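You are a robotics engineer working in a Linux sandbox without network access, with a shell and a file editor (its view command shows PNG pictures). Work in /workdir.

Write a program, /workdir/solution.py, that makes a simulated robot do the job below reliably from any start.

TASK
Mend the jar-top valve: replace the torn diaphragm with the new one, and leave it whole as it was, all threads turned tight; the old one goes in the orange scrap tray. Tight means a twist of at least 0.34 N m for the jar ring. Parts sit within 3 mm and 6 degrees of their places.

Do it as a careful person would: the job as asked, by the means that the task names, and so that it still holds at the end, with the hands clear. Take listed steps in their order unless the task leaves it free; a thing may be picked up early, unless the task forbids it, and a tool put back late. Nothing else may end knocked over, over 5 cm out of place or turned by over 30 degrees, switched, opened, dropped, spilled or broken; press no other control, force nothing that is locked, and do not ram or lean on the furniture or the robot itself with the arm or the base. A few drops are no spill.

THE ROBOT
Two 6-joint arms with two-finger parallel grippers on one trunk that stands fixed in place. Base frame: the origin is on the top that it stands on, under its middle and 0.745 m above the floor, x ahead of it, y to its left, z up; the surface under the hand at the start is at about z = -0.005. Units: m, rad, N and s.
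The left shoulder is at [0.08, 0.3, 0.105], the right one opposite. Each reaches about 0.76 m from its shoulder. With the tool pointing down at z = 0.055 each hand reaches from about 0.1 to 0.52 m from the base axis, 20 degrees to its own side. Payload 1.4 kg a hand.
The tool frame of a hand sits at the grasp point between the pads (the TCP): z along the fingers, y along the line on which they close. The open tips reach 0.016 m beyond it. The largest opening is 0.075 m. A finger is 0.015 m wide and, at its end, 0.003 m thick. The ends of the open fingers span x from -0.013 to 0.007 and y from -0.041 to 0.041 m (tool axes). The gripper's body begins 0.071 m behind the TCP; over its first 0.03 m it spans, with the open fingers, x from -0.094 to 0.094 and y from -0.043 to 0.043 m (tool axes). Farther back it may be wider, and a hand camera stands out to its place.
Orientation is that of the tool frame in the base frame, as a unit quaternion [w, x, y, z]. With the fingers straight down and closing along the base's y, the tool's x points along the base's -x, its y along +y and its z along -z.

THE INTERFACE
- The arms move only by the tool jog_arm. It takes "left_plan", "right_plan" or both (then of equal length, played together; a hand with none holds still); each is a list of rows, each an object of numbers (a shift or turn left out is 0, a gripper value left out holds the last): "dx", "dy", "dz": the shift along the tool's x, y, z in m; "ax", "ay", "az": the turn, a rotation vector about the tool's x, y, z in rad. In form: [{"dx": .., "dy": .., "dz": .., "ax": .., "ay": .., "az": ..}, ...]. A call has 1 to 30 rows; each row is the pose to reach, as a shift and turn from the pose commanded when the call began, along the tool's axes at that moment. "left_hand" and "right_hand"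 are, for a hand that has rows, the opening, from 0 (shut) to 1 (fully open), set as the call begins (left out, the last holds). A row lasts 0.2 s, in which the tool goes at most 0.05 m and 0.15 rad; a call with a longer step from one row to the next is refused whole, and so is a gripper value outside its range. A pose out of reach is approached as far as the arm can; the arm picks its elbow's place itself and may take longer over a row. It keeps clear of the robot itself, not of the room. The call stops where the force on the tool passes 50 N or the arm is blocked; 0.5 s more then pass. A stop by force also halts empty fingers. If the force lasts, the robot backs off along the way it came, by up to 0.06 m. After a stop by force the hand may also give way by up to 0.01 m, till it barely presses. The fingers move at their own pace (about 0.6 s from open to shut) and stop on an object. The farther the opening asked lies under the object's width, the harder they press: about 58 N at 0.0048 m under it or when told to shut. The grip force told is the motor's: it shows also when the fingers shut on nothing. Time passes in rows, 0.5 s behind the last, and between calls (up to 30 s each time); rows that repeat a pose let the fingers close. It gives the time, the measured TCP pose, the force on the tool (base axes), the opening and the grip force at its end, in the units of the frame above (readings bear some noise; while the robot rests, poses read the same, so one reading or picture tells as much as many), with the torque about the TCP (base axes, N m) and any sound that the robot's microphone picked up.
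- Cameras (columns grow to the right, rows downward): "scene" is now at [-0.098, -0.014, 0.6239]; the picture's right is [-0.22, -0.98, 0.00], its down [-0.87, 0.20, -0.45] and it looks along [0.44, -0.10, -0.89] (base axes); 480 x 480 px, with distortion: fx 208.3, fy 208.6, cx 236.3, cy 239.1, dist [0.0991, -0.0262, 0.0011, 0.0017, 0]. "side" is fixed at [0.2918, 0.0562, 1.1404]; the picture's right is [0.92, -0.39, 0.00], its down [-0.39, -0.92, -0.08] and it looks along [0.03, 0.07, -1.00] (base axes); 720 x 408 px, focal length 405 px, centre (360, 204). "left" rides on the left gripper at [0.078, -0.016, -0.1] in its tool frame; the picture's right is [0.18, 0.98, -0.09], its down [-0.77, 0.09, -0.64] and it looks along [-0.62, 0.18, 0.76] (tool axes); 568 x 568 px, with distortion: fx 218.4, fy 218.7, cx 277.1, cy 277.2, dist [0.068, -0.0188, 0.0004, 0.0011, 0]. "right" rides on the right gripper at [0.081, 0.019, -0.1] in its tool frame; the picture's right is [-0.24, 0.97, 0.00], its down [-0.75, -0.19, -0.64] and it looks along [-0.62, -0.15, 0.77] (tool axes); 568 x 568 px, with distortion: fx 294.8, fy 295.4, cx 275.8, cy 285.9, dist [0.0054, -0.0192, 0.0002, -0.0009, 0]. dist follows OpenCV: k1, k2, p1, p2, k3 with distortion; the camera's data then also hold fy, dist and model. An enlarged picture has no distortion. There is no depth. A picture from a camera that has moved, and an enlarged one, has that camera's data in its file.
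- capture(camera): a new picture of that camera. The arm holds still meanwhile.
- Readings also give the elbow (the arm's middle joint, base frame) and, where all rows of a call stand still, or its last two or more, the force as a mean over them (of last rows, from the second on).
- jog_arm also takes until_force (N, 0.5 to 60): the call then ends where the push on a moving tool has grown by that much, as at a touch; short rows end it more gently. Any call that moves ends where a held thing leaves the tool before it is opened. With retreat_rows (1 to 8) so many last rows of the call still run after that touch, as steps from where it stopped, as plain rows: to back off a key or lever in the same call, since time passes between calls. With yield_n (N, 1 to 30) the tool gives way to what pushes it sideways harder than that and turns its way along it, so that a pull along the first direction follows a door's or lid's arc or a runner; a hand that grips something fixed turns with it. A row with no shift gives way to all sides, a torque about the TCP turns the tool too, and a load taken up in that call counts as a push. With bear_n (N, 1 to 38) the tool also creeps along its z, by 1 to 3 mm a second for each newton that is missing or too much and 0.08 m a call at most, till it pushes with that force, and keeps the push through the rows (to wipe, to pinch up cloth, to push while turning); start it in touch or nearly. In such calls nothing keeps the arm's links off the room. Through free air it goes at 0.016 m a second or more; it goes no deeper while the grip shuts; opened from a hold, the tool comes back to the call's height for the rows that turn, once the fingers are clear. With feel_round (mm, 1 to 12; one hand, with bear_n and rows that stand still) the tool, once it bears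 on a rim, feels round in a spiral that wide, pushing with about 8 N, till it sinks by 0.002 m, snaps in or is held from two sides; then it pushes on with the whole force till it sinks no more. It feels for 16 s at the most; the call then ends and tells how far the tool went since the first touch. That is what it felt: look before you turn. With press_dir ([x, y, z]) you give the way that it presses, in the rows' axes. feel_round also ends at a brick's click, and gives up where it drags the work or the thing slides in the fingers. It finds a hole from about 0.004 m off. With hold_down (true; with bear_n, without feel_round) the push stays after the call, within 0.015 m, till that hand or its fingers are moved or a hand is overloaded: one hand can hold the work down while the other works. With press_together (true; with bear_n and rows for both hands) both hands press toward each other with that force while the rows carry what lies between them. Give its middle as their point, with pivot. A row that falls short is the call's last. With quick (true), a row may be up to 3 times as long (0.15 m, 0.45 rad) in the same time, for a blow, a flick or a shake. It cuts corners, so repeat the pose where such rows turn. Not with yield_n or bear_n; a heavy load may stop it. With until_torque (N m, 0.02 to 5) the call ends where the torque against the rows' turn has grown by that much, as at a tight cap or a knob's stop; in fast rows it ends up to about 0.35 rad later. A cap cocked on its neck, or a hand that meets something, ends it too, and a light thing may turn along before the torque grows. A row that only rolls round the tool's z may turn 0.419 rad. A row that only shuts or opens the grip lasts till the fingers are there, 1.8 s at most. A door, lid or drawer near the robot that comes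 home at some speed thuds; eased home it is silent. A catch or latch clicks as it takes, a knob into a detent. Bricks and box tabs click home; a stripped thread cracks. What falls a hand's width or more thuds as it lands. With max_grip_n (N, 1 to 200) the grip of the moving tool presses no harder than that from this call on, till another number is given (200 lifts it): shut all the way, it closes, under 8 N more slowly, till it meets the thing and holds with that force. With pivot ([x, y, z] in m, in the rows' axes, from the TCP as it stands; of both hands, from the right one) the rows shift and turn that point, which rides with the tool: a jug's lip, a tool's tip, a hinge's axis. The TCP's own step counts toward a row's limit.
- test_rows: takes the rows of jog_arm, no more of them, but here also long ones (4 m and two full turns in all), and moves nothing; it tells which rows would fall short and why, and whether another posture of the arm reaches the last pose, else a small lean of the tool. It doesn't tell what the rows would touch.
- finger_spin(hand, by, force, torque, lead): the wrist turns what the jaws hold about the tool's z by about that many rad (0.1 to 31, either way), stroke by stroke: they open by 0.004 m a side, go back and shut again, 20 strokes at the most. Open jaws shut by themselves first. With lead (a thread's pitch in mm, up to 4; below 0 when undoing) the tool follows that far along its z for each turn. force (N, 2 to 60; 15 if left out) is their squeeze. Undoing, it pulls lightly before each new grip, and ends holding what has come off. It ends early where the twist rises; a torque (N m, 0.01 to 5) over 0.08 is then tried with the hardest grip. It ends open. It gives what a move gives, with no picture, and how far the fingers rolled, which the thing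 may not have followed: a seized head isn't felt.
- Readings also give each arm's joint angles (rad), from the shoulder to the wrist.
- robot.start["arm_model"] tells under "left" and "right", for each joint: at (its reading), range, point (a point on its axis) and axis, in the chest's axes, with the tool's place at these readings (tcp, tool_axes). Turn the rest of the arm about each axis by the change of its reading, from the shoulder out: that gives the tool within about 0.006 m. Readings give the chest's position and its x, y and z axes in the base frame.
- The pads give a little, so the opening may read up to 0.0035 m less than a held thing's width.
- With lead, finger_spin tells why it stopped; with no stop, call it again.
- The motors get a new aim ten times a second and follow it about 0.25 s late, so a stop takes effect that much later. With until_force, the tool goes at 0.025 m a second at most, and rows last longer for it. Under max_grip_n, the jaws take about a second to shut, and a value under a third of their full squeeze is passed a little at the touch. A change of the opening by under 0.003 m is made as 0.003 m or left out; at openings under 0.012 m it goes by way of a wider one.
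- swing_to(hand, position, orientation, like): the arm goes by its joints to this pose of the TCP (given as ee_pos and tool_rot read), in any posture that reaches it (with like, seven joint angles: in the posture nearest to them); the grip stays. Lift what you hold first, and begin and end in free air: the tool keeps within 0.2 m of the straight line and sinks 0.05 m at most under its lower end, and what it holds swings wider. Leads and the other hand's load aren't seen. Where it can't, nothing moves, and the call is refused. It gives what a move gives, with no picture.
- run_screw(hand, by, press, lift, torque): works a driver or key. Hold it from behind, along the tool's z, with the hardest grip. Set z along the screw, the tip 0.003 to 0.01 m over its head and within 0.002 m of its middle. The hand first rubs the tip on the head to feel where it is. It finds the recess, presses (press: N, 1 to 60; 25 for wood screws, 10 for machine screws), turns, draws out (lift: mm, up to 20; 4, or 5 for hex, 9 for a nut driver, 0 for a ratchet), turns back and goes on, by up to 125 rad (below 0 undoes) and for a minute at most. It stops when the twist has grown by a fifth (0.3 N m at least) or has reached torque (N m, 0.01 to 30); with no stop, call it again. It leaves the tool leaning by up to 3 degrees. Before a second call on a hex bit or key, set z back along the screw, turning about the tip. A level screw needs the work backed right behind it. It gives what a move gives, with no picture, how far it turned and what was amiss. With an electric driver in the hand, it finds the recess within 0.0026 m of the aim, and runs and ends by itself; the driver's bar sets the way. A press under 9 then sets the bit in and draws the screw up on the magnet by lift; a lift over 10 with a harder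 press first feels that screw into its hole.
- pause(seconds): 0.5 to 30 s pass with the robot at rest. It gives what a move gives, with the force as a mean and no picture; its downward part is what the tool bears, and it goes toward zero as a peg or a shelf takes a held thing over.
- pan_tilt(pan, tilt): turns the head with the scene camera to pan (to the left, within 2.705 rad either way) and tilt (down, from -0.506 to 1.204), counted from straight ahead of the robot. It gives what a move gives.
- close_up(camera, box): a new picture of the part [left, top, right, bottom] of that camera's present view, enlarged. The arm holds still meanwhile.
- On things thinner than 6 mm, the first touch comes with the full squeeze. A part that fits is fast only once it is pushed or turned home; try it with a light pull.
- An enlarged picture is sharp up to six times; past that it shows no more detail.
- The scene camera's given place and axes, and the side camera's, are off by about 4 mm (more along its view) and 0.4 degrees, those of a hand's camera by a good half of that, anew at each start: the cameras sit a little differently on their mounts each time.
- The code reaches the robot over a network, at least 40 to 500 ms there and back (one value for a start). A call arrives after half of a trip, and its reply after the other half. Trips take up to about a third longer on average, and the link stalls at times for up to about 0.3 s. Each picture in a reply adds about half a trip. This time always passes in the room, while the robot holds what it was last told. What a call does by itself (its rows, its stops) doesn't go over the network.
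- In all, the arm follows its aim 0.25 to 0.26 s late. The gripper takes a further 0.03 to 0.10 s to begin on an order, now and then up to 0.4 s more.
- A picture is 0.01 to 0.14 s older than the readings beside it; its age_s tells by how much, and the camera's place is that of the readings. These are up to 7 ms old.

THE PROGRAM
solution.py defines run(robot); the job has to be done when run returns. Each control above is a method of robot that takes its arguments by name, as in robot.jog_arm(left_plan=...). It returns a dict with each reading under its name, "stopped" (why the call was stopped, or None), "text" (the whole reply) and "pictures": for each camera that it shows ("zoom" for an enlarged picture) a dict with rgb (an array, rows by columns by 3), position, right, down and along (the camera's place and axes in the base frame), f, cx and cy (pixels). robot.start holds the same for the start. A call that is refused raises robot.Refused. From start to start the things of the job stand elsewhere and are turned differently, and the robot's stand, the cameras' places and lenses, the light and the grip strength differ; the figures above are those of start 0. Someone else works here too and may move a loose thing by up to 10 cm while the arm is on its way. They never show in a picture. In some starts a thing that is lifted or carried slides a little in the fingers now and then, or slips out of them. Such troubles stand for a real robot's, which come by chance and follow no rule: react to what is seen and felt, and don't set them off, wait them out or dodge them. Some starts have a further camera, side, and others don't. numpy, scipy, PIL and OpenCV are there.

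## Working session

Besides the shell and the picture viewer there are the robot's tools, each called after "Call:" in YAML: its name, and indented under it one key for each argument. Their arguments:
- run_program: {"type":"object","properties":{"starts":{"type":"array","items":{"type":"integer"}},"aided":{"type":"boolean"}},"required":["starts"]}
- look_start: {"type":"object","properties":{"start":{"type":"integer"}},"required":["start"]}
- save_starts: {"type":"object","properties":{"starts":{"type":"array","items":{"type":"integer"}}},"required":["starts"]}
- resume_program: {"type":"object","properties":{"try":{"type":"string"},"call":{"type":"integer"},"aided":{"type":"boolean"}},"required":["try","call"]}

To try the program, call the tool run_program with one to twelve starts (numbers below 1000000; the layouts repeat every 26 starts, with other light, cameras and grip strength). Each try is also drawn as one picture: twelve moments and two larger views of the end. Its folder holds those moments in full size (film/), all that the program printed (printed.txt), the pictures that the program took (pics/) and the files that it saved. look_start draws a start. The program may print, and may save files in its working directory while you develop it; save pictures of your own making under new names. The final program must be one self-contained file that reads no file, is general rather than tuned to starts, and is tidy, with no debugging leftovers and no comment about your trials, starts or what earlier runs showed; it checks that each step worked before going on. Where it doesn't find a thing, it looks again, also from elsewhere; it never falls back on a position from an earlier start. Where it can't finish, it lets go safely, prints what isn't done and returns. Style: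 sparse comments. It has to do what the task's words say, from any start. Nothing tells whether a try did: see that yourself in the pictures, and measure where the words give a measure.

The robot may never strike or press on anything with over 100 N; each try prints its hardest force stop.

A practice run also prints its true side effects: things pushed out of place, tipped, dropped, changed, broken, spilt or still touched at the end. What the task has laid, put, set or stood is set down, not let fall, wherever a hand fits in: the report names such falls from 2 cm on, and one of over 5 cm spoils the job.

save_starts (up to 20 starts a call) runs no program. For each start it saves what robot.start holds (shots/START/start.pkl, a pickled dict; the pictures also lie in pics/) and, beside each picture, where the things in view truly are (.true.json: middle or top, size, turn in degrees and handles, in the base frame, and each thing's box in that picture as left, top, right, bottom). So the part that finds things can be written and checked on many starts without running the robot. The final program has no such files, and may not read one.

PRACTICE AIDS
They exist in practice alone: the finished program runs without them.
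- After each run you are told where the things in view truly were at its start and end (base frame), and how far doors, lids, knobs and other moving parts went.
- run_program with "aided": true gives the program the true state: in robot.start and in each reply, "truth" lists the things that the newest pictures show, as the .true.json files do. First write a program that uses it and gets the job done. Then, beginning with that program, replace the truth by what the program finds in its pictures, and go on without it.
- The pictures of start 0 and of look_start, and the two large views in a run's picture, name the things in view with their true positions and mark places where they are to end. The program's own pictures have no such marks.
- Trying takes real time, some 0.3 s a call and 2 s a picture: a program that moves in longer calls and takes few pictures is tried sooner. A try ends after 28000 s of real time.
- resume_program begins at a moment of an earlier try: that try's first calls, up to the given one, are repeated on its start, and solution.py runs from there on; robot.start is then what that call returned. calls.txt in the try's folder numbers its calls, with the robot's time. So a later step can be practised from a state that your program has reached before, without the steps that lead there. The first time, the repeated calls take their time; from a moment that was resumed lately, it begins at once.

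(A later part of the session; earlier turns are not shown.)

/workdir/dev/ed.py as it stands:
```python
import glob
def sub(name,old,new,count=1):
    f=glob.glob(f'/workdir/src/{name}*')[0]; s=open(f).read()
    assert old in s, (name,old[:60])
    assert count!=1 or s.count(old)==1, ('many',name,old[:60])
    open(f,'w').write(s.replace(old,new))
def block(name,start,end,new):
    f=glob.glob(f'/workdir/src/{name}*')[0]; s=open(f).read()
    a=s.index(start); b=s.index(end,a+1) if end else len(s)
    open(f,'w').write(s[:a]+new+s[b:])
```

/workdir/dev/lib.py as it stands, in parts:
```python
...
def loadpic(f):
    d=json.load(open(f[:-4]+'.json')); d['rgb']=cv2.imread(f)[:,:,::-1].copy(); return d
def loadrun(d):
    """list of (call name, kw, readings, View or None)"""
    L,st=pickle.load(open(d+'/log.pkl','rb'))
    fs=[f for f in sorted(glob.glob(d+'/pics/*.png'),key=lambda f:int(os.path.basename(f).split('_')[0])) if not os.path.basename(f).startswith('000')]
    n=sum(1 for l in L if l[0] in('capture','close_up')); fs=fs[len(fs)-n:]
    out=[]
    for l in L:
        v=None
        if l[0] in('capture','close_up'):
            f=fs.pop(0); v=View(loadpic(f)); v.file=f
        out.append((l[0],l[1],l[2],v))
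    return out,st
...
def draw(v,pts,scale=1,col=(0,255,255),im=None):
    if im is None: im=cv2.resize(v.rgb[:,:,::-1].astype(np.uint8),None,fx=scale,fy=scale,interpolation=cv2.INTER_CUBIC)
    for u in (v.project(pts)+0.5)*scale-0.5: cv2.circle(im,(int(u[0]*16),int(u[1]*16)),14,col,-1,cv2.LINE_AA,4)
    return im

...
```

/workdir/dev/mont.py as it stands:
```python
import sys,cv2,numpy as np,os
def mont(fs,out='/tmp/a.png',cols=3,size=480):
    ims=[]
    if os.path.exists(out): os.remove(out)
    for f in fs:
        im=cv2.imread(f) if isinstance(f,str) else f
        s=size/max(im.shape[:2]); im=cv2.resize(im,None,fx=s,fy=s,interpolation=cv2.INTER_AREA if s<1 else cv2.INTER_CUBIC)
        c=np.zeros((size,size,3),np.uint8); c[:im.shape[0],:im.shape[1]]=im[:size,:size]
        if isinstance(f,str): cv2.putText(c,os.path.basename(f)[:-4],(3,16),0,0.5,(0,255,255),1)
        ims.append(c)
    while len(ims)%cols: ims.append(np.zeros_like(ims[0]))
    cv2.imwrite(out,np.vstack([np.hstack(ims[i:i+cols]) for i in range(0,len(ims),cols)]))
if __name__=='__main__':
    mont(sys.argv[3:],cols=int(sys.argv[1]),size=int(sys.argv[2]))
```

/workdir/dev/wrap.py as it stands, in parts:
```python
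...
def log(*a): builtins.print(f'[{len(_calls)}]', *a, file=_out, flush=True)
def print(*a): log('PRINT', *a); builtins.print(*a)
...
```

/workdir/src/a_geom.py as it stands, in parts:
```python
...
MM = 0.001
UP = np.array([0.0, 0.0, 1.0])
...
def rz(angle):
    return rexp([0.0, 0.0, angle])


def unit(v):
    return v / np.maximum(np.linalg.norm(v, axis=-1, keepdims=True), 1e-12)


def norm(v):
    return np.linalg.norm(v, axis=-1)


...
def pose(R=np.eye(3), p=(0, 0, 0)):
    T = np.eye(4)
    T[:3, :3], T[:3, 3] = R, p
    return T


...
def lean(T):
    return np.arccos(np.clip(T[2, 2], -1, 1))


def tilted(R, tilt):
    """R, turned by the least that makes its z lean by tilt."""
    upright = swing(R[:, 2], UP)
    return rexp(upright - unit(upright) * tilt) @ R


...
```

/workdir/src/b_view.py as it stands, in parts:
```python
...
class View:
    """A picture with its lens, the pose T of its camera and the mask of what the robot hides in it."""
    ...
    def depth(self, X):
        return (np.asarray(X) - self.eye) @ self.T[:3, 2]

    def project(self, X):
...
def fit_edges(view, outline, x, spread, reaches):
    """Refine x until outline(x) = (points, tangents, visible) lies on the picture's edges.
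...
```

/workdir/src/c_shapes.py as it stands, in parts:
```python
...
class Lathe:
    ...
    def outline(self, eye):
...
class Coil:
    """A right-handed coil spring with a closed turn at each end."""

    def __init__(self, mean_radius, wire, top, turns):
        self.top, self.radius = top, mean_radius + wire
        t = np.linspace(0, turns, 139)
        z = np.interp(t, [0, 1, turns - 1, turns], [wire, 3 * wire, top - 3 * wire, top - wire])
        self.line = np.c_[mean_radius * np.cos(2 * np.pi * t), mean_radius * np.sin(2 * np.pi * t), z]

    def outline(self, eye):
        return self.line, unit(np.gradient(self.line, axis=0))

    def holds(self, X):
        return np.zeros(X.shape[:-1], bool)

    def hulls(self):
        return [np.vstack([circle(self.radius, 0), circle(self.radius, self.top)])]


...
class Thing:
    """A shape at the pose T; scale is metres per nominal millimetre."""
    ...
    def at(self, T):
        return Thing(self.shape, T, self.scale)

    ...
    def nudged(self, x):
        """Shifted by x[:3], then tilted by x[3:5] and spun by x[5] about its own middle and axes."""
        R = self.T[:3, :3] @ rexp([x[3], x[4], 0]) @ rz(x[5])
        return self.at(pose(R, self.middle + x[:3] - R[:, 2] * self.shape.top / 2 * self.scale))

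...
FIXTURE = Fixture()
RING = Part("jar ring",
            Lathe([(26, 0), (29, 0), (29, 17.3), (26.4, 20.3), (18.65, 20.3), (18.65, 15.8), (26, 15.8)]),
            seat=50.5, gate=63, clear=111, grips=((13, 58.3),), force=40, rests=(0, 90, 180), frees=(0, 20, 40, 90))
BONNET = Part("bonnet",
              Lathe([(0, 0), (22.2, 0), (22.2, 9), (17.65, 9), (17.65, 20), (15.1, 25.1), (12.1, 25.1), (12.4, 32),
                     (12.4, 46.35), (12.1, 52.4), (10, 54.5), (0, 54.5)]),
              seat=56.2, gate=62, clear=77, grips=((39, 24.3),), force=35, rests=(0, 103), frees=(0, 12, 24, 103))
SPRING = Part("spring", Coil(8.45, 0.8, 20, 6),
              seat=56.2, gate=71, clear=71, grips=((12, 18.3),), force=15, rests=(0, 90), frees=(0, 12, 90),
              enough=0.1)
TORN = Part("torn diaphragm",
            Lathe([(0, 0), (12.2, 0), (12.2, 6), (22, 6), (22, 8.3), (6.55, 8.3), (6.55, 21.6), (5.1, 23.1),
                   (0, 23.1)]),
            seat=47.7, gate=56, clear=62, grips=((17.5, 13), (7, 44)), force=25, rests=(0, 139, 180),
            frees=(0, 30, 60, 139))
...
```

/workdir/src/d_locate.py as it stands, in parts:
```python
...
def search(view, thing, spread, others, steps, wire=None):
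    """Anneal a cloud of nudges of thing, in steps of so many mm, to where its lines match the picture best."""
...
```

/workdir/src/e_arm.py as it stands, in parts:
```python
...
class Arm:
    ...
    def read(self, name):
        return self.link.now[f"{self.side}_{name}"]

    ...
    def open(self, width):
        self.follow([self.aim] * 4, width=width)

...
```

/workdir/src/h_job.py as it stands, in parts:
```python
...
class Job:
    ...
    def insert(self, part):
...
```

```bash
cd /workdir && cat >> dev/lib.py <<'E'
SH={'fix':FIXTURE,'dia':TORN.shape,'ring':RING.shape,'bonnet':BONNET.shape,'spring':SPRING.shape}
def unpk(t): return Thing(SH[t[0]],t[1],t[2])
_C={}
def getlog(d):
    if d not in _C: _C[d]=pickle.load(open(d+'/log.pkl','rb'))
    return _C[d]
def getfit(d,i):
    calls,fits=getlog(d)
    who,call,T,hid,thing,spreads,others,kw,res,q=fits[i]
    f=glob.glob(d+f'/pics/{call+1:03d}_*.png')[0]
    v=View(loadpic(f)); v.T=T; v.hidden=np.unpackbits(hid)[:v.width*v.height].reshape(v.height,v.width)>0; v.file=f; v.reply=calls[call-1][2]
    return v,unpk(thing),spreads,[unpk(t) for t in others],kw,unpk(res),q
def showfit(v,res,others=(),prior=None,scale=1,label=''):
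    im=cv2.resize(v.rgb[:,:,::-1].astype(np.uint8),None,fx=scale,fy=scale,interpolation=cv2.INTER_CUBIC)
    if prior is not None:
        X,_,s=prior.outline(v.eye,others); im=draw(v,X[s],scale,(255,0,255),im)
    X,_,s=res.outline(v.eye,others); im=draw(v,X[s],scale,(0,255,255),im)
    cv2.putText(im,label,(3,18),0,0.6,(0,255,0),1)
    return im
E
cat > dev/sf.py <<'E'
from lib import *
d=sys.argv[1]; ims=[]
for i in map(int,sys.argv[2:]):
    v,t,sp,o,kw,res,q=getfit(d,i); ims.append(showfit(v,res,o,t,label=f'#{i} q={q:.2f}'))
mont(ims,cols=min(3,len(ims)),size=520)
E
python3 dev/sf.py runs/016_start1 49 50 52 56 62 68; sed -n '/insert new/,/TROUBLE/p' runs/016_start4/out.txt | cut -c1-170 | head -60
```

```text
[193] > insert new diaphragm
[195] < follow r at [326.7 157.  102.2] h -56 lean 12 err [ 1.1 -1.4  1.3] [ 0.4 -0.   0.1] F [-0.1  0.2  0.2] Mz 0.0 w 12.7 
[196] < follow r at [326.1 156.1  90.2] h -56 lean 11 err [ 0.5 -2.4 -6.5] [-0.5  0.5  0.1] F [2.4 3.4 0.5] Mz 0.01 w 12.7 
[197] < follow r at [327.8 160.3  99.3] h -57 lean 12 err [2.1 1.8 2.6] [ 0.3 -0.4 -0.2] F [7.1 7.6 2.6] Mz 0.07 w 12.7 
[198] < follow r at [325.9 157.4  96.5] h -56 lean 12 err [ 0.3 -1.  -0.2] [-0.   0.2  0.1] F [-6.3 -7.4 -2.2] Mz 0.01 w 12.7 
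[199]   fit#39 see_valve fix q=0.63 d [-1.   1.3 -0.5] dt 0.2
[200]   fit#40 see_load dia q=0.54 d [-0.   0.1  0.2] dt 0.1 rel [ 1.4 -2.5 86.6] low [ 1.9  1.2 70.5] lean 1.6 ERR [ 0.4 -0.5  0.6] tilt 2
[201] < follow r at [325.8 158.4  97.6] h -56 lean 12 err [ 0.9 -1.2  1.6] [ 0.1 -0.4  0.1] F [6.9 8.3 2. ] Mz 0.0 w 12.7 
[202] < follow r at [325.4 159.7  98.6] h -56 lean 12 err [ 0.5 -0.   2.5] [ 0.  -0.1  0.1] F [ 2.3  2.7 -0.1] Mz 0.02 w 12.7 
[203]   fit#41 see_valve fix q=0.63 d [-0.4  0.7  0.3] dt 0.1
[204]   fit#42 see_load dia q=0.54 d [-0.  0.  0.] dt 0.0 rel [ 1.4 -0.9 88.5] low [ 0.3  1.  72.2] lean 1.7 ERR [ 0.4 -0.9  0.5] tilt 2
[205] < follow r at [325.6 162.6  88.8] h -56 lean 12 err [0.8 1.9 4.1] [ 0.8 -0.4  0.1] F [-1.6 -2.5  0.4] Mz 0.01 w 12.7 
[206] < follow r at [324.  159.8  82.2] h -56 lean 11 err [-0.9 -1.  -2.5] [-0.3  0.5 -0.1] F [4.4 5.1 0.6] Mz 0.02 w 12.7 
[207] < follow r at [327.  161.9  86. ] h -56 lean 11 err [2.1 1.2 1.3] [ 0.5 -0.2 -0.1] F [2.7 5.3 0.3] Mz -0.06 w 12.7 
[208] < follow r at [322.6 160.5  81.5] h -56 lean 11 err [-2.2 -0.2 -3.2] [-0.4  0.4 -0.1] F [2.1 2.  1. ] Mz 0.03 w 12.7 
[209] < follow r at [325.9 164.7  86.6] h -56 lean 11 err [1.  3.9 1.9] [ 0.6 -0.8  0.1] F [3.5 4.7 1.1] Mz -0.03 w 12.7 
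[210]   fit#43 see_valve fix q=0.64 d [ 0.7 -0.2  0.5] dt 0.1
[211]   fit#44 see_load dia q=0.53 d [ 0.  -0.1 -0. ] dt 0.1 rel [ 1.   4.1 75.9] low [-4.1  0.5 60.3] lean 0.8 ERR [ 0.  -0.9  0.9] tilt 1
[212] < follow r at [327.9 165.8  88.4] h -56 lean 12 err [2.4 5.1 3.1] [ 1.1 -1.   0.2] F [-2.3 -3.5 -0.9] Mz -0.04 w 12.7 
[213] < follow r at [323.  159.3  83.1] h -56 lean 11 err [-2.6 -1.4 -2.1] [-0.6  0.2  0. ] F [6.3 9.1 1.9] Mz 0.01 w 12.7 
[214] < follow r at [327.1 163.2  85.6] h -56 lean 11 err [1.5 2.5 0.4] [ 0.6 -0.6 -0.1] F [4.2 7.5 0.8] Mz -0.01 w 12.7 
[215] < follow r at [327.5 162.5  86.4] h -57 lean 11 err [1.9 1.8 1.2] [ 0.5 -0.3 -0.2] F [-1.8 -1.3 -1.8] Mz -0.02 w 12.7 
[216] < follow r at [324.5 158.8  83.4] h -56 lean 11 err [-1.1 -1.9 -1.8] [-0.3  0.2  0.4] F [2.7 5.1 0.8] Mz -0.02 w 12.7 
[217]   fit#45 see_valve fix q=0.63 d [ 1.1 -1.8  0.1] dt 0.1
[218]   fit#46 see_load dia q=0.53 d [0. 0. 0.] dt 0.2 rel [-1.6 -0.3 72.6] low [ 0.3 -2.2 57.1] lean 0.5 ERR [ 0.4 -0.3  0.6] tilt 0
[219] < follow r at [326.8 159.6  85.9] h -56 lean 11 err [-0.   0.6  0.5] [ 0.3 -0.4  0.3] F [4.9 8.6 1.3] Mz -0.05 w 12.7 
[220] < follow r at [324.9 157.   82.1] h -56 lean 11 err [-1.8 -1.9 -3.3] [-0.4  0.2  0.1] F [-5.8 -6.3 -3.5] Mz -0.09 w 12.7 
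[221] < follow r at [329.  160.7  88.1] h -57 lean 11 err [2.2 1.7 2.7] [ 0.8 -0.6 -0.2] F [ 0.4  0.7 -1. ] Mz 0.0 w 12.7 
[222] < follow r at [329.6 160.   86. ] h -56 lean 12 err [2.8 1.  0.6] [ 0.7 -0.3 -0. ] F [-5.8 -7.6 -3.8] Mz -0.04 w 12.7 
[223] < follow r at [328.1 161.1  87.5] h -56 lean 11 err [1.3 2.2 2.1] [ 0.7 -0.6  0.2] F [-5.9 -8.3 -2.5] Mz 0.02 w 12.7 
[224]   fit#47 see_valve fix q=0.64 d [-3.2  0.3 -0.8] dt 0.3
[225]   fit#48 see_load dia q=0.58 d [-0.  -0.1 -0.1] dt 0.3 rel [ 5.4  2.  77.4] low [-1.9  4.2 61.7] lean 0.6 ERR [0.4 0.  0.4] tilt 1
[226] < follow r at [325.1 159.7  83.8] h -56 lean 11 err [ 1.3  0.1 -0.8] [ 0.1 -0.1  0.2] F [4.  6.7 0.6] Mz 0.04 w 12.7 
[227] < follow r at [323.4 159.3  83. ] h -56 lean 11 err [-0.4 -0.3 -1.6] [-0.2  0.2  0.1] F [ 1.8  1.5 -0.9] Mz 0.01 w 12.7 
[228] < follow r at [322.5 159.5  86. ] h -57 lean 11 err [-1.2 -0.   1.3] [-0.2 -0.1 -0.3] F [7.1 8.2 1.5] Mz 0.06 w 12.7 
[229] < follow r at [322.9 157.7  85. ] h -56 lean 11 err [-0.9 -1.9  0.3] [-0.2  0.3 -0. ] F [2.3 3.3 0.3] Mz -0.03 w 12.7 
[230] < follow r at [325.9 163.3  89.1] h -56 lean 12 err [2.2 3.8 4.4] [ 1.  -0.7  0. ] F [-6.3 -9.5 -4.4] Mz 0.05 w 12.7 
[231]   fit#49 see_valve fix q=0.63 d [ 1.1 -0.4 -0.3] dt 0.1
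[232]   fit#50 see_load dia q=0.58 d [-0. -0. -0.] dt 0.1 rel [ 2.2  4.7 79.2] low [-4.4  1.1 63.5] lean 0.7 ERR [ 1.2 -0.3  0.2] tilt 2
[233] < follow r at [322.7 158.7  77.2] h -57 lean 11 err [-2.  -0.4  8.9] [-0.1  0.3 -0.3] F [-2.6 -3.   0.3] Mz 0.02 w 12.7 
[234]   fit#51 see_valve fix q=0.63 d [ 0.9  0.2 -0.3] dt 0.1
[235]   fit#52 see_load dia q=0.31 d [ 0.4 -0.7 -0.8] dt 0.5 rel [-1.8 -1.2 66.8] low [ 1.3 -2.6 51.6] lean 1.0 ERR [ 0.2 -1.2 -0.2] tilt 0
[236] < follow r at [328.  163.4  98. ] h -56 lean 12 err [2.5 3.7 1.5] [ 0.9 -0.7  0.1] F [-6.8 -7.8 -4.5] Mz -0.02 w 12.7 
[237] < follow r at [324.5 158.3  94.8] h -56 lean 12 err [-1.  -1.5 -1.8] [-0.3  0.3 -0.1] F [3.8 5.1 0.7] Mz -0.02 w 12.7 
[238] < follow r at [326.8 161.6 100. ] h -56 lean 12 err [1.3 1.9 3.4] [ 0.8 -0.5 -0. ] F [-6.3 -6.7 -3.5] Mz 0.0 w 12.7 
[239] < follow r at [324.8 159.6  94.8] h -56 lean 12 err [-0.7 -0.2 -1.8] [-0.1  0.   0. ] F [-1.2 -1.8 -1.9] Mz 0.03 w 12.7 
[240]   fit#53 see_valve fix q=0.64 d [-0.5 -1.1  0.4] dt 0.1
[241]   fit#54 see_load dia q=0.57 d [-0.4  0.6  0.5] dt 0.3 rel [ 0.7  1.7 84.5] low [-1.6 -0.5 68.5] lean 1.4 ERR [ 0.7 -0.3  0.5] tilt 2
[242] < follow r at [320.7 155.4  82.8] h -56 lean 11 err [-4.7 -3.2 -2.1] [-0.5  0.4  0.1] F [ -8.  -10.4  -4.8] Mz 0.08 w 12.7 
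[243] !! jog_arm None None REACH
[243] < follow r at [322.1 155.2  84. ] h -56 lean 11 err [0. 0. 0.] [0. 0. 0.] F [-3.  -3.3 -2.2] Mz -0.02 w 12.7 
[243] TROUBLE in insert the right arm fell short
[277] > insert new diaphragm
[279] < follow r at [326.2 160.4  88.9] h -178 lean 10 err [  4.3   1.3 -11.6] [-0.6 -0.1 -0.5] F [1.7 2.6 0.4] Mz -0.02 w 13.0 
[280] < follow r at [326.  159.9  83.5] h -178 lean 10 err [  4.2   0.7 -12.8] [-0.7 -0.1 -0.5] F [1.9 3.9 1.3] Mz -0.02 w 13.0 
[281] < follow r at [322.  159.6  93.1] h -178 lean 10 err [ 0.2  0.5 -3.1] [-0.  -0.2 -0.1] F [-2.3 -8.7 -3.4] Mz 0.02 w 13.0 
[282] < follow r at [321.4 160.   95.2] h -178 lean 10 err [-0.4  0.8 -1.1] [ 0.1 -0.1 -0.1] F [-1.  -6.1 -3.2] Mz 0.0 w 13.0 
[283]   fit#60 see_valve fix q=0.60 d [0.9 2.1 0.7] dt 0.4
[284]   fit#61 see_load dia q=0.49 d [-0.   0.  -0.1] dt 0.2 rel [-0.1 -1.1 84.3] low [ 0.6 -0.9 68.2] lean 1.3 ERR [-0.1 -1.1  0.3] tilt 1
[285] < follow r at [321.5 161.7  89. ] h -178 lean 9 err [-1.1  0.6  3.5] [ 0.9 -0.2 -0. ] F [1.2 1.2 0.3] Mz -0.01 w 13.0 Traceback (most recent call last):
  File "/workdir/dev/sf.py", line 4, in <module>
    v,t,sp,o,kw,res,q=getfit(d,i); ims.append(showfit(v,res,o,t,label=f'#{i} q={q:.2f}'))
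                      ~~~~~~^^^^^
  File "/workdir/dev/lib.py", line 37, in getfit
    f=glob.glob(d+f'/pics/{call+1:03d}_*.png')[0]
      ~~~~~~~~~~~~~~~~~~~~~~~~~~~~~~~~~~~~~~~~^^^
IndexError: list index out of range
```

```bash
cd /workdir && ls runs/016_start1/pics/*.png | xargs -n1 basename | tr '\n' ' '; echo; du -sh runs/016_start1 runs; df -h /workdir | tail -1; head -5 runs/016_start1/calls.txt | cut -c1-200; ls runs/016_start1
```

```text
000_left.png 000_right.png 000_scene.png 000_side.png 005_scene.png 006_zoom.png 007_scene.png 008_scene.png 009_zoom.png 010_zoom.png 014_left.png 017_left.png 020_left.png 022_left.png 025_left.png 028_left.png 035_left.png 037_zoom.png 105_zoom.png 107_zoom.png 115_zoom.png 118_left.png 123_left.png 128_zoom.png 130_zoom.png 138_zoom.png 140_left.png 143_left.png 152_zoom.png 155_zoom.png 161_zoom.png 164_left.png 167_left.png 171_zoom.png 174_zoom.png 182_zoom.png 186_zoom.png 193_zoom.png 200_zoom.png 207_left.png 208_zoom.png 214_left.png 215_zoom.png 219_left.png 220_zoom.png 225_left.png 226_zoom.png 229_left.png 230_zoom.png 234_left.png 235_zoom.png 237_zoom.png 242_scene.png 243_zoom.png 245_zoom.png 250_zoom.png 257_zoom.png 262_left.png 263_zoom.png 269_left.png 270_zoom.png 273_left.png 274_zoom.png 279_left.png 280_zoom.png 282_left.png 283_zoom.png 285_left.png 286_zoom.png 292_left.png 293_zoom.png 296_left.png 297_zoom.png 301_left.png 302_zoom.png 304_zoom.png 309_zoom.png 316_zoom.png 322_left.png 323_zoom.png 327_left.png 328_zoom.png 332_left.png 333_zoom.png 338_left.png 339_zoom.png 341_left.png 342_zoom.png 346_left.png 347_zoom.png 349_zoom.png 354_zoom.png 361_zoom.png 365_left.png 366_zoom.png 368_left.png 369_zoom.png 373_left.png 374_zoom.png 376_left.png 377_zoom.png 384_left.png 385_zoom.png 388_left.png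 390_left.png 392_left.png 394_left.png 396_left.png 398_left.png 400_left.png 402_left.png 404_left.png 407_left.png 409_left.png 411_left.png 413_left.png 415_left.png 418_left.png 419_zoom.png 
62M	runs/016_start1
377M	runs
/dev/vda        252G  2.1G   80G   3% /
1 2.7 s jog_arm
2 5.3 s jog_arm
3 6.8 s pan_tilt
4 7.1 s capture
5 8.8 s close_up
calls.txt
film
film.png
log.pkl
out.txt
pics
printed.txt
solution.py
```

```bash
cd /workdir && python3 - <<'E'
s=open('dev/lib.py').read()
s=s.replace("""    f=glob.glob(d+f'/pics/{call+1:03d}_*.png')[0]
""","""    f=picof(d,call)
""")
s+='''def picof(d,call):
    calls,_=getlog(d)
    fs=[f for f in sorted(glob.glob(d+'/pics/*.png'),key=lambda f:int(os.path.basename(f).split('_')[0])) if not os.path.basename(f).startswith('000')]
    idx=[i+1 for i,c in enumerate(calls) if c[0] in('capture','close_up')]
    assert len(idx)==len(fs),(len(idx),len(fs))
    return fs[idx.index(call)]
'''
open('dev/lib.py','w').write(s)
E
python3 dev/sf.py runs/016_start1 49 50 52 56 62 68
```

```text
(no output)
```

View /tmp/a.png

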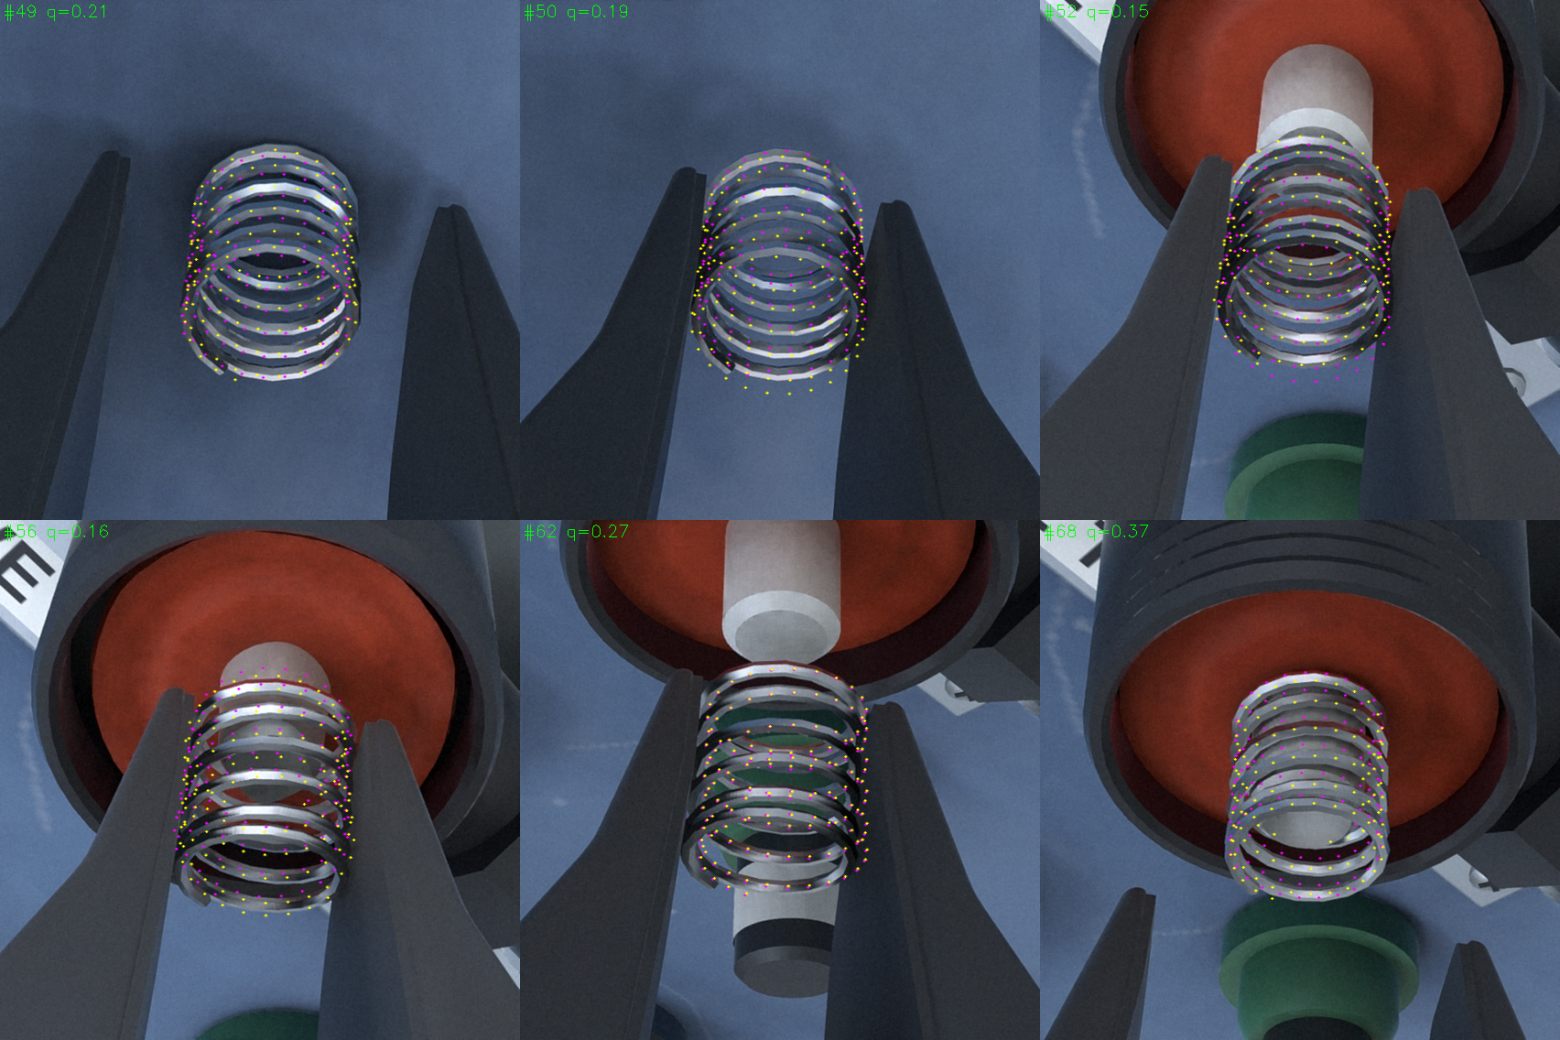

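```bash
cd /workdir && cat > /tmp/t20.py <<'E'
import sys; sys.path.insert(0,'/workdir/dev')
from lib import *
ims=[]
for d,i in (('runs/016_start1',68),('runs/016_start1',49),('runs/016_start4',88),('runs/016_start4',23),('runs/016_start4',75),('runs/016_start4',82)):
    v,t,sp,o,kw,res,q=getfit(d,i)
    c=v.project(res.middle); h=int(v.f[0]*0.016/v.depth(res.middle))
    im=v.rgb[max(int(c[1])-h,0):int(c[1])+h,max(int(c[0])-h,0):int(c[0])+h,::-1].astype(np.uint8)
    ims.append(im); print(im.shape)
mont(ims,cols=3,size=520)
E
python3 /tmp/t20.py
```

```text
(324, 324, 3)
(356, 356, 3)
(284, 284, 3)
(334, 334, 3)
(318, 318, 3)
(328, 328, 3)
```

View /tmp/a.png

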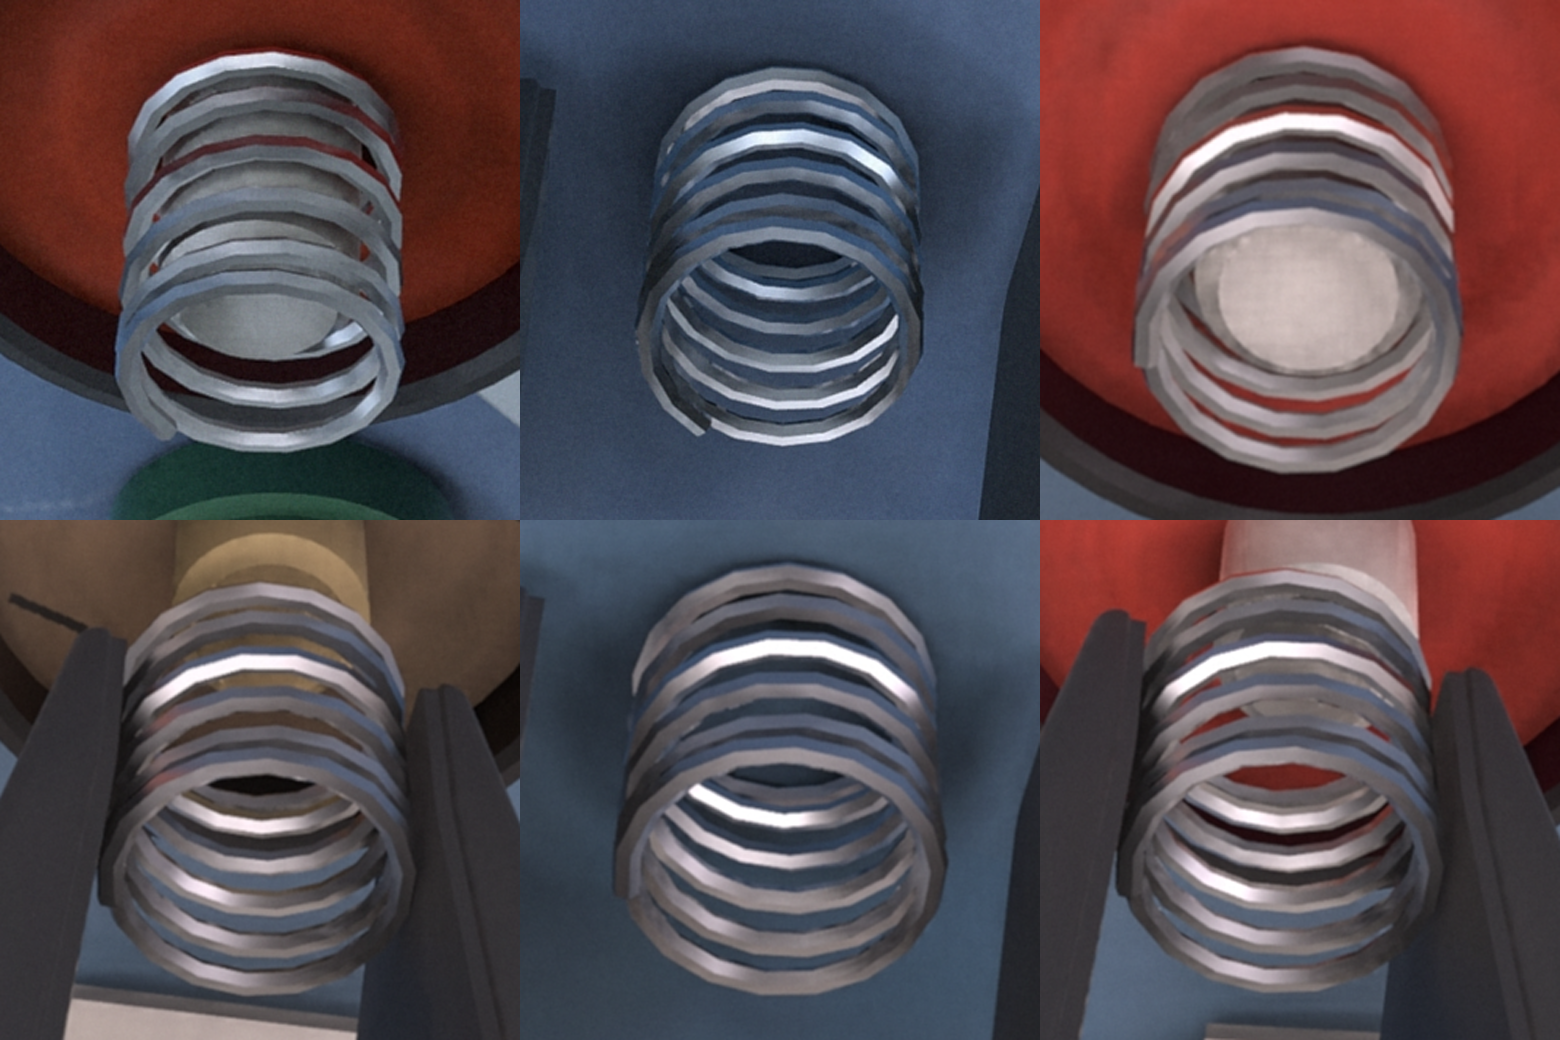

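```bash
cd /workdir && cat > /tmp/t21.py <<'E'
import sys; sys.path.insert(0,'/workdir/dev')
from lib import *
class Coil2:
    def __init__(self, mean_radius=8.45, wire=0.8, top=20, turns=6, flat=0.5):
        self.top, self.radius, self.wire, self.mean, self.turns, self.flat = top, mean_radius + wire, wire, mean_radius, turns, flat
        self.line = self.centre(np.linspace(0, turns, 145))
    def centre(self,t):
        z = np.interp(t, [self.flat, self.turns - self.flat], [self.wire, self.top - self.wire])
        return np.stack([self.mean*np.cos(2*np.pi*t), self.mean*np.sin(2*np.pi*t), z],-1)
    def outline(self, eye):
        tangent = unit(np.gradient(self.line, axis=0))
        rays = unit(self.line-eye)
        side = unit(np.cross(tangent, rays))*self.wire
        return np.vstack([self.line+side, self.line-side]), np.vstack([tangent]*2)
    def holds(self,X):
        a=np.arctan2(X[...,1],X[...,0])/(2*np.pi)%1
        t=a+np.clip(np.round(np.interp(X[...,2],[self.wire,self.top-self.wire],[self.flat,self.turns-self.flat])-a),0,self.turns-1)
        return norm(X-self.centre(t))<self.wire
    def hulls(self): return SPRING.shape.hulls()
if __name__=='__main__':
  ims=[]
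  for d,i in (('runs/016_start1',68),('runs/016_start1',49),('runs/016_start4',88),('runs/016_start4',23),('runs/016_start4',75),('runs/016_start1',62)):
    v,t,sp,o,kw,res,q=getfit(d,i)
    best=[]
    t0=time.time()
    for base in (t,res):
      for s in np.arange(12)*np.pi/6:
        th=Thing(Coil2(),base.T@pose(rz(s)),base.scale)
        x,f=fit_edges(v,lambda x,c:th.nudged(x).outline(v.eye,o if c else None),np.zeros(6),[.002,.002,.002,.06,.06,.3],(10,6,4,3))
        best.append((f,th.nudged(x)))
    print([round(b[0],2) for b in best],time.time()-t0)
    f,th=max(best,key=lambda b:b[0])
    def mk(x): 
        n=th.nudged(x[:6]); return Thing(Coil2(8.45+x[6],0.8+x[7],20,6,0.5+x[8]),n.T,n.scale)
    x,f2=fit_edges(v,lambda x,c:mk(x).outline(v.eye,o if c else None),np.zeros(9),[.002,.002,.002,.06,.06,.3,.3,.2,.3],(6,4,3,3,3))
    print(f,f2,x[:3]/MM,x[6:],(mk(x).middle-t.middle)/MM,(mk(x).middle-res.middle)/MM,np.degrees(lean(mk(x).T)))
    im=showfit(v,mk(x),o,scale=2); c=v.project(res.middle)*2; h=int(2*v.f[0]*0.016/v.depth(res.middle))
    ims.append(im[max(int(c[1])-h,0):int(c[1])+h,max(int(c[0])-h,0):int(c[0])+h])
  mont(ims,cols=3,size=520)
E
python3 /tmp/t21.py | sed 's/np.float64//g'
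```

```text
[(0.24), (0.26), (0.28), (0.22), (0.33), (0.32), (0.32), (0.27), (0.31), (0.33), (0.29), (0.23), (0.32), (0.28), (0.29), (0.24), (0.26), (0.22), (0.22), (0.25), (0.27), (0.31), (0.31), (0.32)] 1.0217931270599365
0.32816125541336894 0.3729547839335184 [-0.17 -0.15 -0.05] [-0.02 -0.04 -0.05] [-0.78 -0.73 -1.28] [-0.48 -0.35 -1.61] 2.384073876779959
[(0.25), (0.31), (0.29), (0.28), (0.29), (0.31), (0.3), (0.31), (0.32), (0.29), (0.27), (0.31), (0.29), (0.29), (0.27), (0.29), (0.26), (0.26), (0.3), (0.29), (0.31), (0.28), (0.25), (0.3)] 1.0403120517730713
0.3177861599299855 0.3345610018708509 [0.05 0.06 0.09] [ 0.06 -0.08 -0.19] [ 1.31  1.24 -2.35] [ 3.3   2.03 -4.83] 2.820337246228725
[(0.26), (0.27), (0.25), (0.22), (0.23), (0.24), (0.25), (0.25), (0.22), (0.27), (0.31), (0.22), (0.35), (0.33), (0.31), (0.32), (0.29), (0.3), (0.28), (0.21), (0.35), (0.31), (0.31), (0.34)] 1.0604238510131836
0.3454633286627805 0.38573650233160345 [ 0.17 -0.07 -0.32] [-0.01 -0.05 -0.06] [ 1.18 -1.6  -2.8 ] [ 0.96 -0.5  -2.78] 0.47953010101758614
[(0.3), (0.27), (0.28), (0.28), (0.26), (0.25), (0.23), (0.2), (0.25), (0.27), (0.29), (0.31), (0.23), (0.27), (0.24), (0.24), (0.21), (0.27), (0.25), (0.25), (0.23), (0.25), (0.24), (0.24)] 1.0084712505340576
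0.3069635780111171 0.3456361182975872 [ 0.05 -0.19 -0.31] [-0.1  -0.07  0.06] [ 0.34 -0.09 -0.56] [ 3.25 -1.07 -4.26] 1.0869804828853427
[(0.29), (0.3), (0.25), (0.24), (0.23), (0.29), (0.27), (0.22), (0.21), (0.23), (0.21), (0.27), (0.28), (0.24), (0.26), (0.26), (0.28), (0.26), (0.22), (0.23), (0.26), (0.28), (0.28), (0.28)] 1.0272574424743652
0.2983192487072715 0.29171529844258665 [ 0.12  0.04 -0.12] [-0.04 -0.06  0.01] [ 0.47 -0.3  -0.45] [-0.52 -0.12  0.86] 4.372060286970137
[(0.28), (0.28), (0.18), (0.18), (0.21), (0.21), (0.24), (0.23), (0.19), (0.18), (0.18), (0.23), (0.2), (0.21), (0.17), (0.18), (0.22), (0.2), (0.2), (0.21), (0.18), (0.17), (0.2), (0.22)] 0.9957942962646484
0.281713794478238 0.3176028216714342 [-0.26  0.16  0.04] [-0.04 -0.06  0.1 ] [-0.66  0.6   0.05] [-0.6   0.76  0.3 ] 3.1689071136134426
```

```bash
cd /workdir && python3 - <<'E'
import sys; sys.path.insert(0,'dev')
from ed import *
sub('c','''"""A right-handed coil spring with a closed turn at each end."""''','''"""A right-handed coil spring with a flat half turn at each end."""''')
sub('c','''z = np.interp(t, [0, 1, turns - 1, turns], [wire, 3 * wire, top - 3 * wire, top - wire])''','''z = np.interp(t, [0.5, turns - 0.5], [wire, top - wire])''')
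E
cat > /tmp/t22.py <<'E'
import sys; sys.path.insert(0,'/workdir/dev')
from lib import *
cases=[]
for d in ('runs/016_start1','runs/016_start4'):
    for l in open(d+'/out.txt'):
        m=re.search(r'fit#(\d+) (\w+) spring.*ERR \[(.*?)\] tilt (\d+)',l)
        if m:
            e=np.array(m[3].split(),float)*MM
            if norm(e)<0.02 and int(m[4])<6: cases.append((d,int(m[1]),m[2],e,int(m[4])))
def truthpose(res,e):
    R=tilted(res.T[:3,:3],0); return res.at(pose(R,res.middle-e-UP*10*res.scale))
if __name__=='__main__':
  ims=[]
  for d,i,who,e,tl in cases:
    v,t,sp,o,kw,res,q=getfit(d,i); t=truthpose(res,e)
    pixels=v.f[0]*MM/v.depth(t.middle)
    out=[]
    for spread in ([.002,.002,.002,.08,.08,20],[.002,.002,.0002,.08,.08,20]):
        x,s=search(v,t,np.array(spread),o,np.geomspace(1.2,.15,7),0.8*pixels)
        out.append(f'{x[:3]/MM} tilt {np.degrees(norm(x[3:5])):.1f} q={s:.2f}')
    print(d[-1],i,who,tl,f'old {q:.2f}',*out,sep=' | ')
    im=showfit(v,t.nudged(x),o,scale=2); c=v.project(res.middle)*2; h=int(2*v.f[0]*0.016/v.depth(res.middle))
    ims.append(im[max(int(c[1])-h,0):int(c[1])+h,max(int(c[0])-h,0):int(c[0])+h])
  mont(ims[:20],cols=5,size=330)
E
python3 /tmp/t22.py
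```

```text
1 | 23 | see_load | 0 | old 0.19 | [-0.    0.19  0.35] tilt 1.2 q=0.18 | [ 0.16 -0.01 -0.04] tilt 1.4 q=0.18
1 | 24 | see_load | 1 | old 0.16 | [-0.77 -1.55  2.4 ] tilt 5.1 q=0.16 | [ 0.29 -0.24  0.08] tilt 6.1 q=0.15
1 | 25 | see_loose | 0 | old 0.32 | [-0.29 -0.37  1.12] tilt 1.0 q=0.32 | [ 0.02 -0.06 -0.04] tilt 0.8 q=0.30
1 | 48 | see_loose | 0 | old 0.32 | [ 0.67 -0.27  1.2 ] tilt 1.2 q=0.29 | [ 1.21  0.16 -0.06] tilt 1.2 q=0.29
1 | 49 | see_loose | 0 | old 0.21 | [ 3.36  1.15 -2.17] tilt 6.7 q=0.24 | [ 1.07 -0.03  0.07] tilt 0.8 q=0.17
1 | 50 | see_load | 1 | old 0.19 | [-1.35 -0.71  4.21] tilt 1.4 q=0.18 | [-0.15  0.7   0.12] tilt 2.7 q=0.14
1 | 52 | see_load | 3 | old 0.15 | [-1.44  1.47  0.5 ] tilt 4.5 q=0.15 | [-0.13 -0.3   0.14] tilt 3.7 q=0.15
1 | 54 | see_load | 3 | old 0.17 | [0.67 0.46 1.98] tilt 4.2 q=0.15 | [-1.71  1.61  0.02] tilt 4.9 q=0.14
1 | 62 | see_load | 3 | old 0.27 | [ 0.49 -0.41  2.33] tilt 1.9 q=0.27 | [-1.81 -2.07  0.04] tilt 2.5 q=0.26
1 | 64 | see_load | 4 | old 0.28 | [ 0.55 -1.01  2.12] tilt 1.6 q=0.26 | [-1.68 -2.57  0.01] tilt 0.7 q=0.25
1 | 66 | see_load | 4 | old 0.28 | [2.27 0.31 0.9 ] tilt 1.8 q=0.25 | [ 1.24 -0.22  0.06] tilt 1.7 q=0.24
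1 | 68 | see_seated | 0 | old 0.37 | [-0.56 -0.21  0.24] tilt 1.2 q=0.38 | [-0.78 -0.4  -0.01] tilt 1.1 q=0.38
4 | 23 | see_load | 1 | old 0.21 | [ 5.58 -1.03 -0.25] tilt 7.8 q=0.25 | [ 5.54 -0.53 -0.04] tilt 5.6 q=0.24
4 | 24 | see_load | 2 | old 0.20 | [2.38 1.03 4.35] tilt 0.5 q=0.21 | [ 1.78  0.48 -0.04] tilt 3.9 q=0.17
4 | 25 | see_loose | 0 | old 0.30 | [3.89 0.11 1.67] tilt 0.7 q=0.28 | [ 1.98 -0.58 -0.01] tilt 3.5 q=0.24
4 | 74 | see_loose | 0 | old 0.30 | [ 3.52 -1.1   1.44] tilt 0.8 q=0.28 | [ 4.21 -0.87 -0.01] tilt 1.2 q=0.27
4 | 75 | see_loose | 0 | old 0.23 | [ 3.28 -1.81  2.17] tilt 1.7 q=0.23 | [ 1.66 -2.63 -0.06] tilt 3.5 q=0.21
4 | 76 | see_load | 0 | old 0.19 | [ 0.45 -3.27  0.95] tilt 2.9 q=0.17 | [ 3.65 -2.16 -0.07] tilt 1.1 q=0.19
4 | 78 | see_load | 1 | old 0.20 | [ 0.37 -0.04  0.88] tilt 3.3 q=0.18 | [-2.82  0.17 -0.06] tilt 4.1 q=0.18
4 | 80 | see_load | 0 | old 0.19 | [0.4  0.53 0.01] tilt 1.8 q=0.19 | [0.28 0.52 0.11] tilt 2.7 q=0.19
4 | 82 | see_load | 2 | old 0.17 | [-0.73  1.14  1.98] tilt 2.2 q=0.17 | [-0.02  1.11 -0.08] tilt 13.2 q=0.19
4 | 84 | see_load | 2 | old 0.17 | [-2.27 -0.28  1.75] tilt 7.3 q=0.17 | [1.06 0.66 0.09] tilt 1.4 q=0.17
4 | 86 | see_load | 2 | old 0.25 | [ 0.29 -0.32  0.89] tilt 1.8 q=0.25 | [ 0.27 -0.65  0.02] tilt 2.4 q=0.26
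4 | 88 | see_seated | 0 | old 0.21 | [ 0.42 -0.39  0.62] tilt 0.6 q=0.20 | [ 0.76 -0.51 -0.03] tilt 1.7 q=0.21
```

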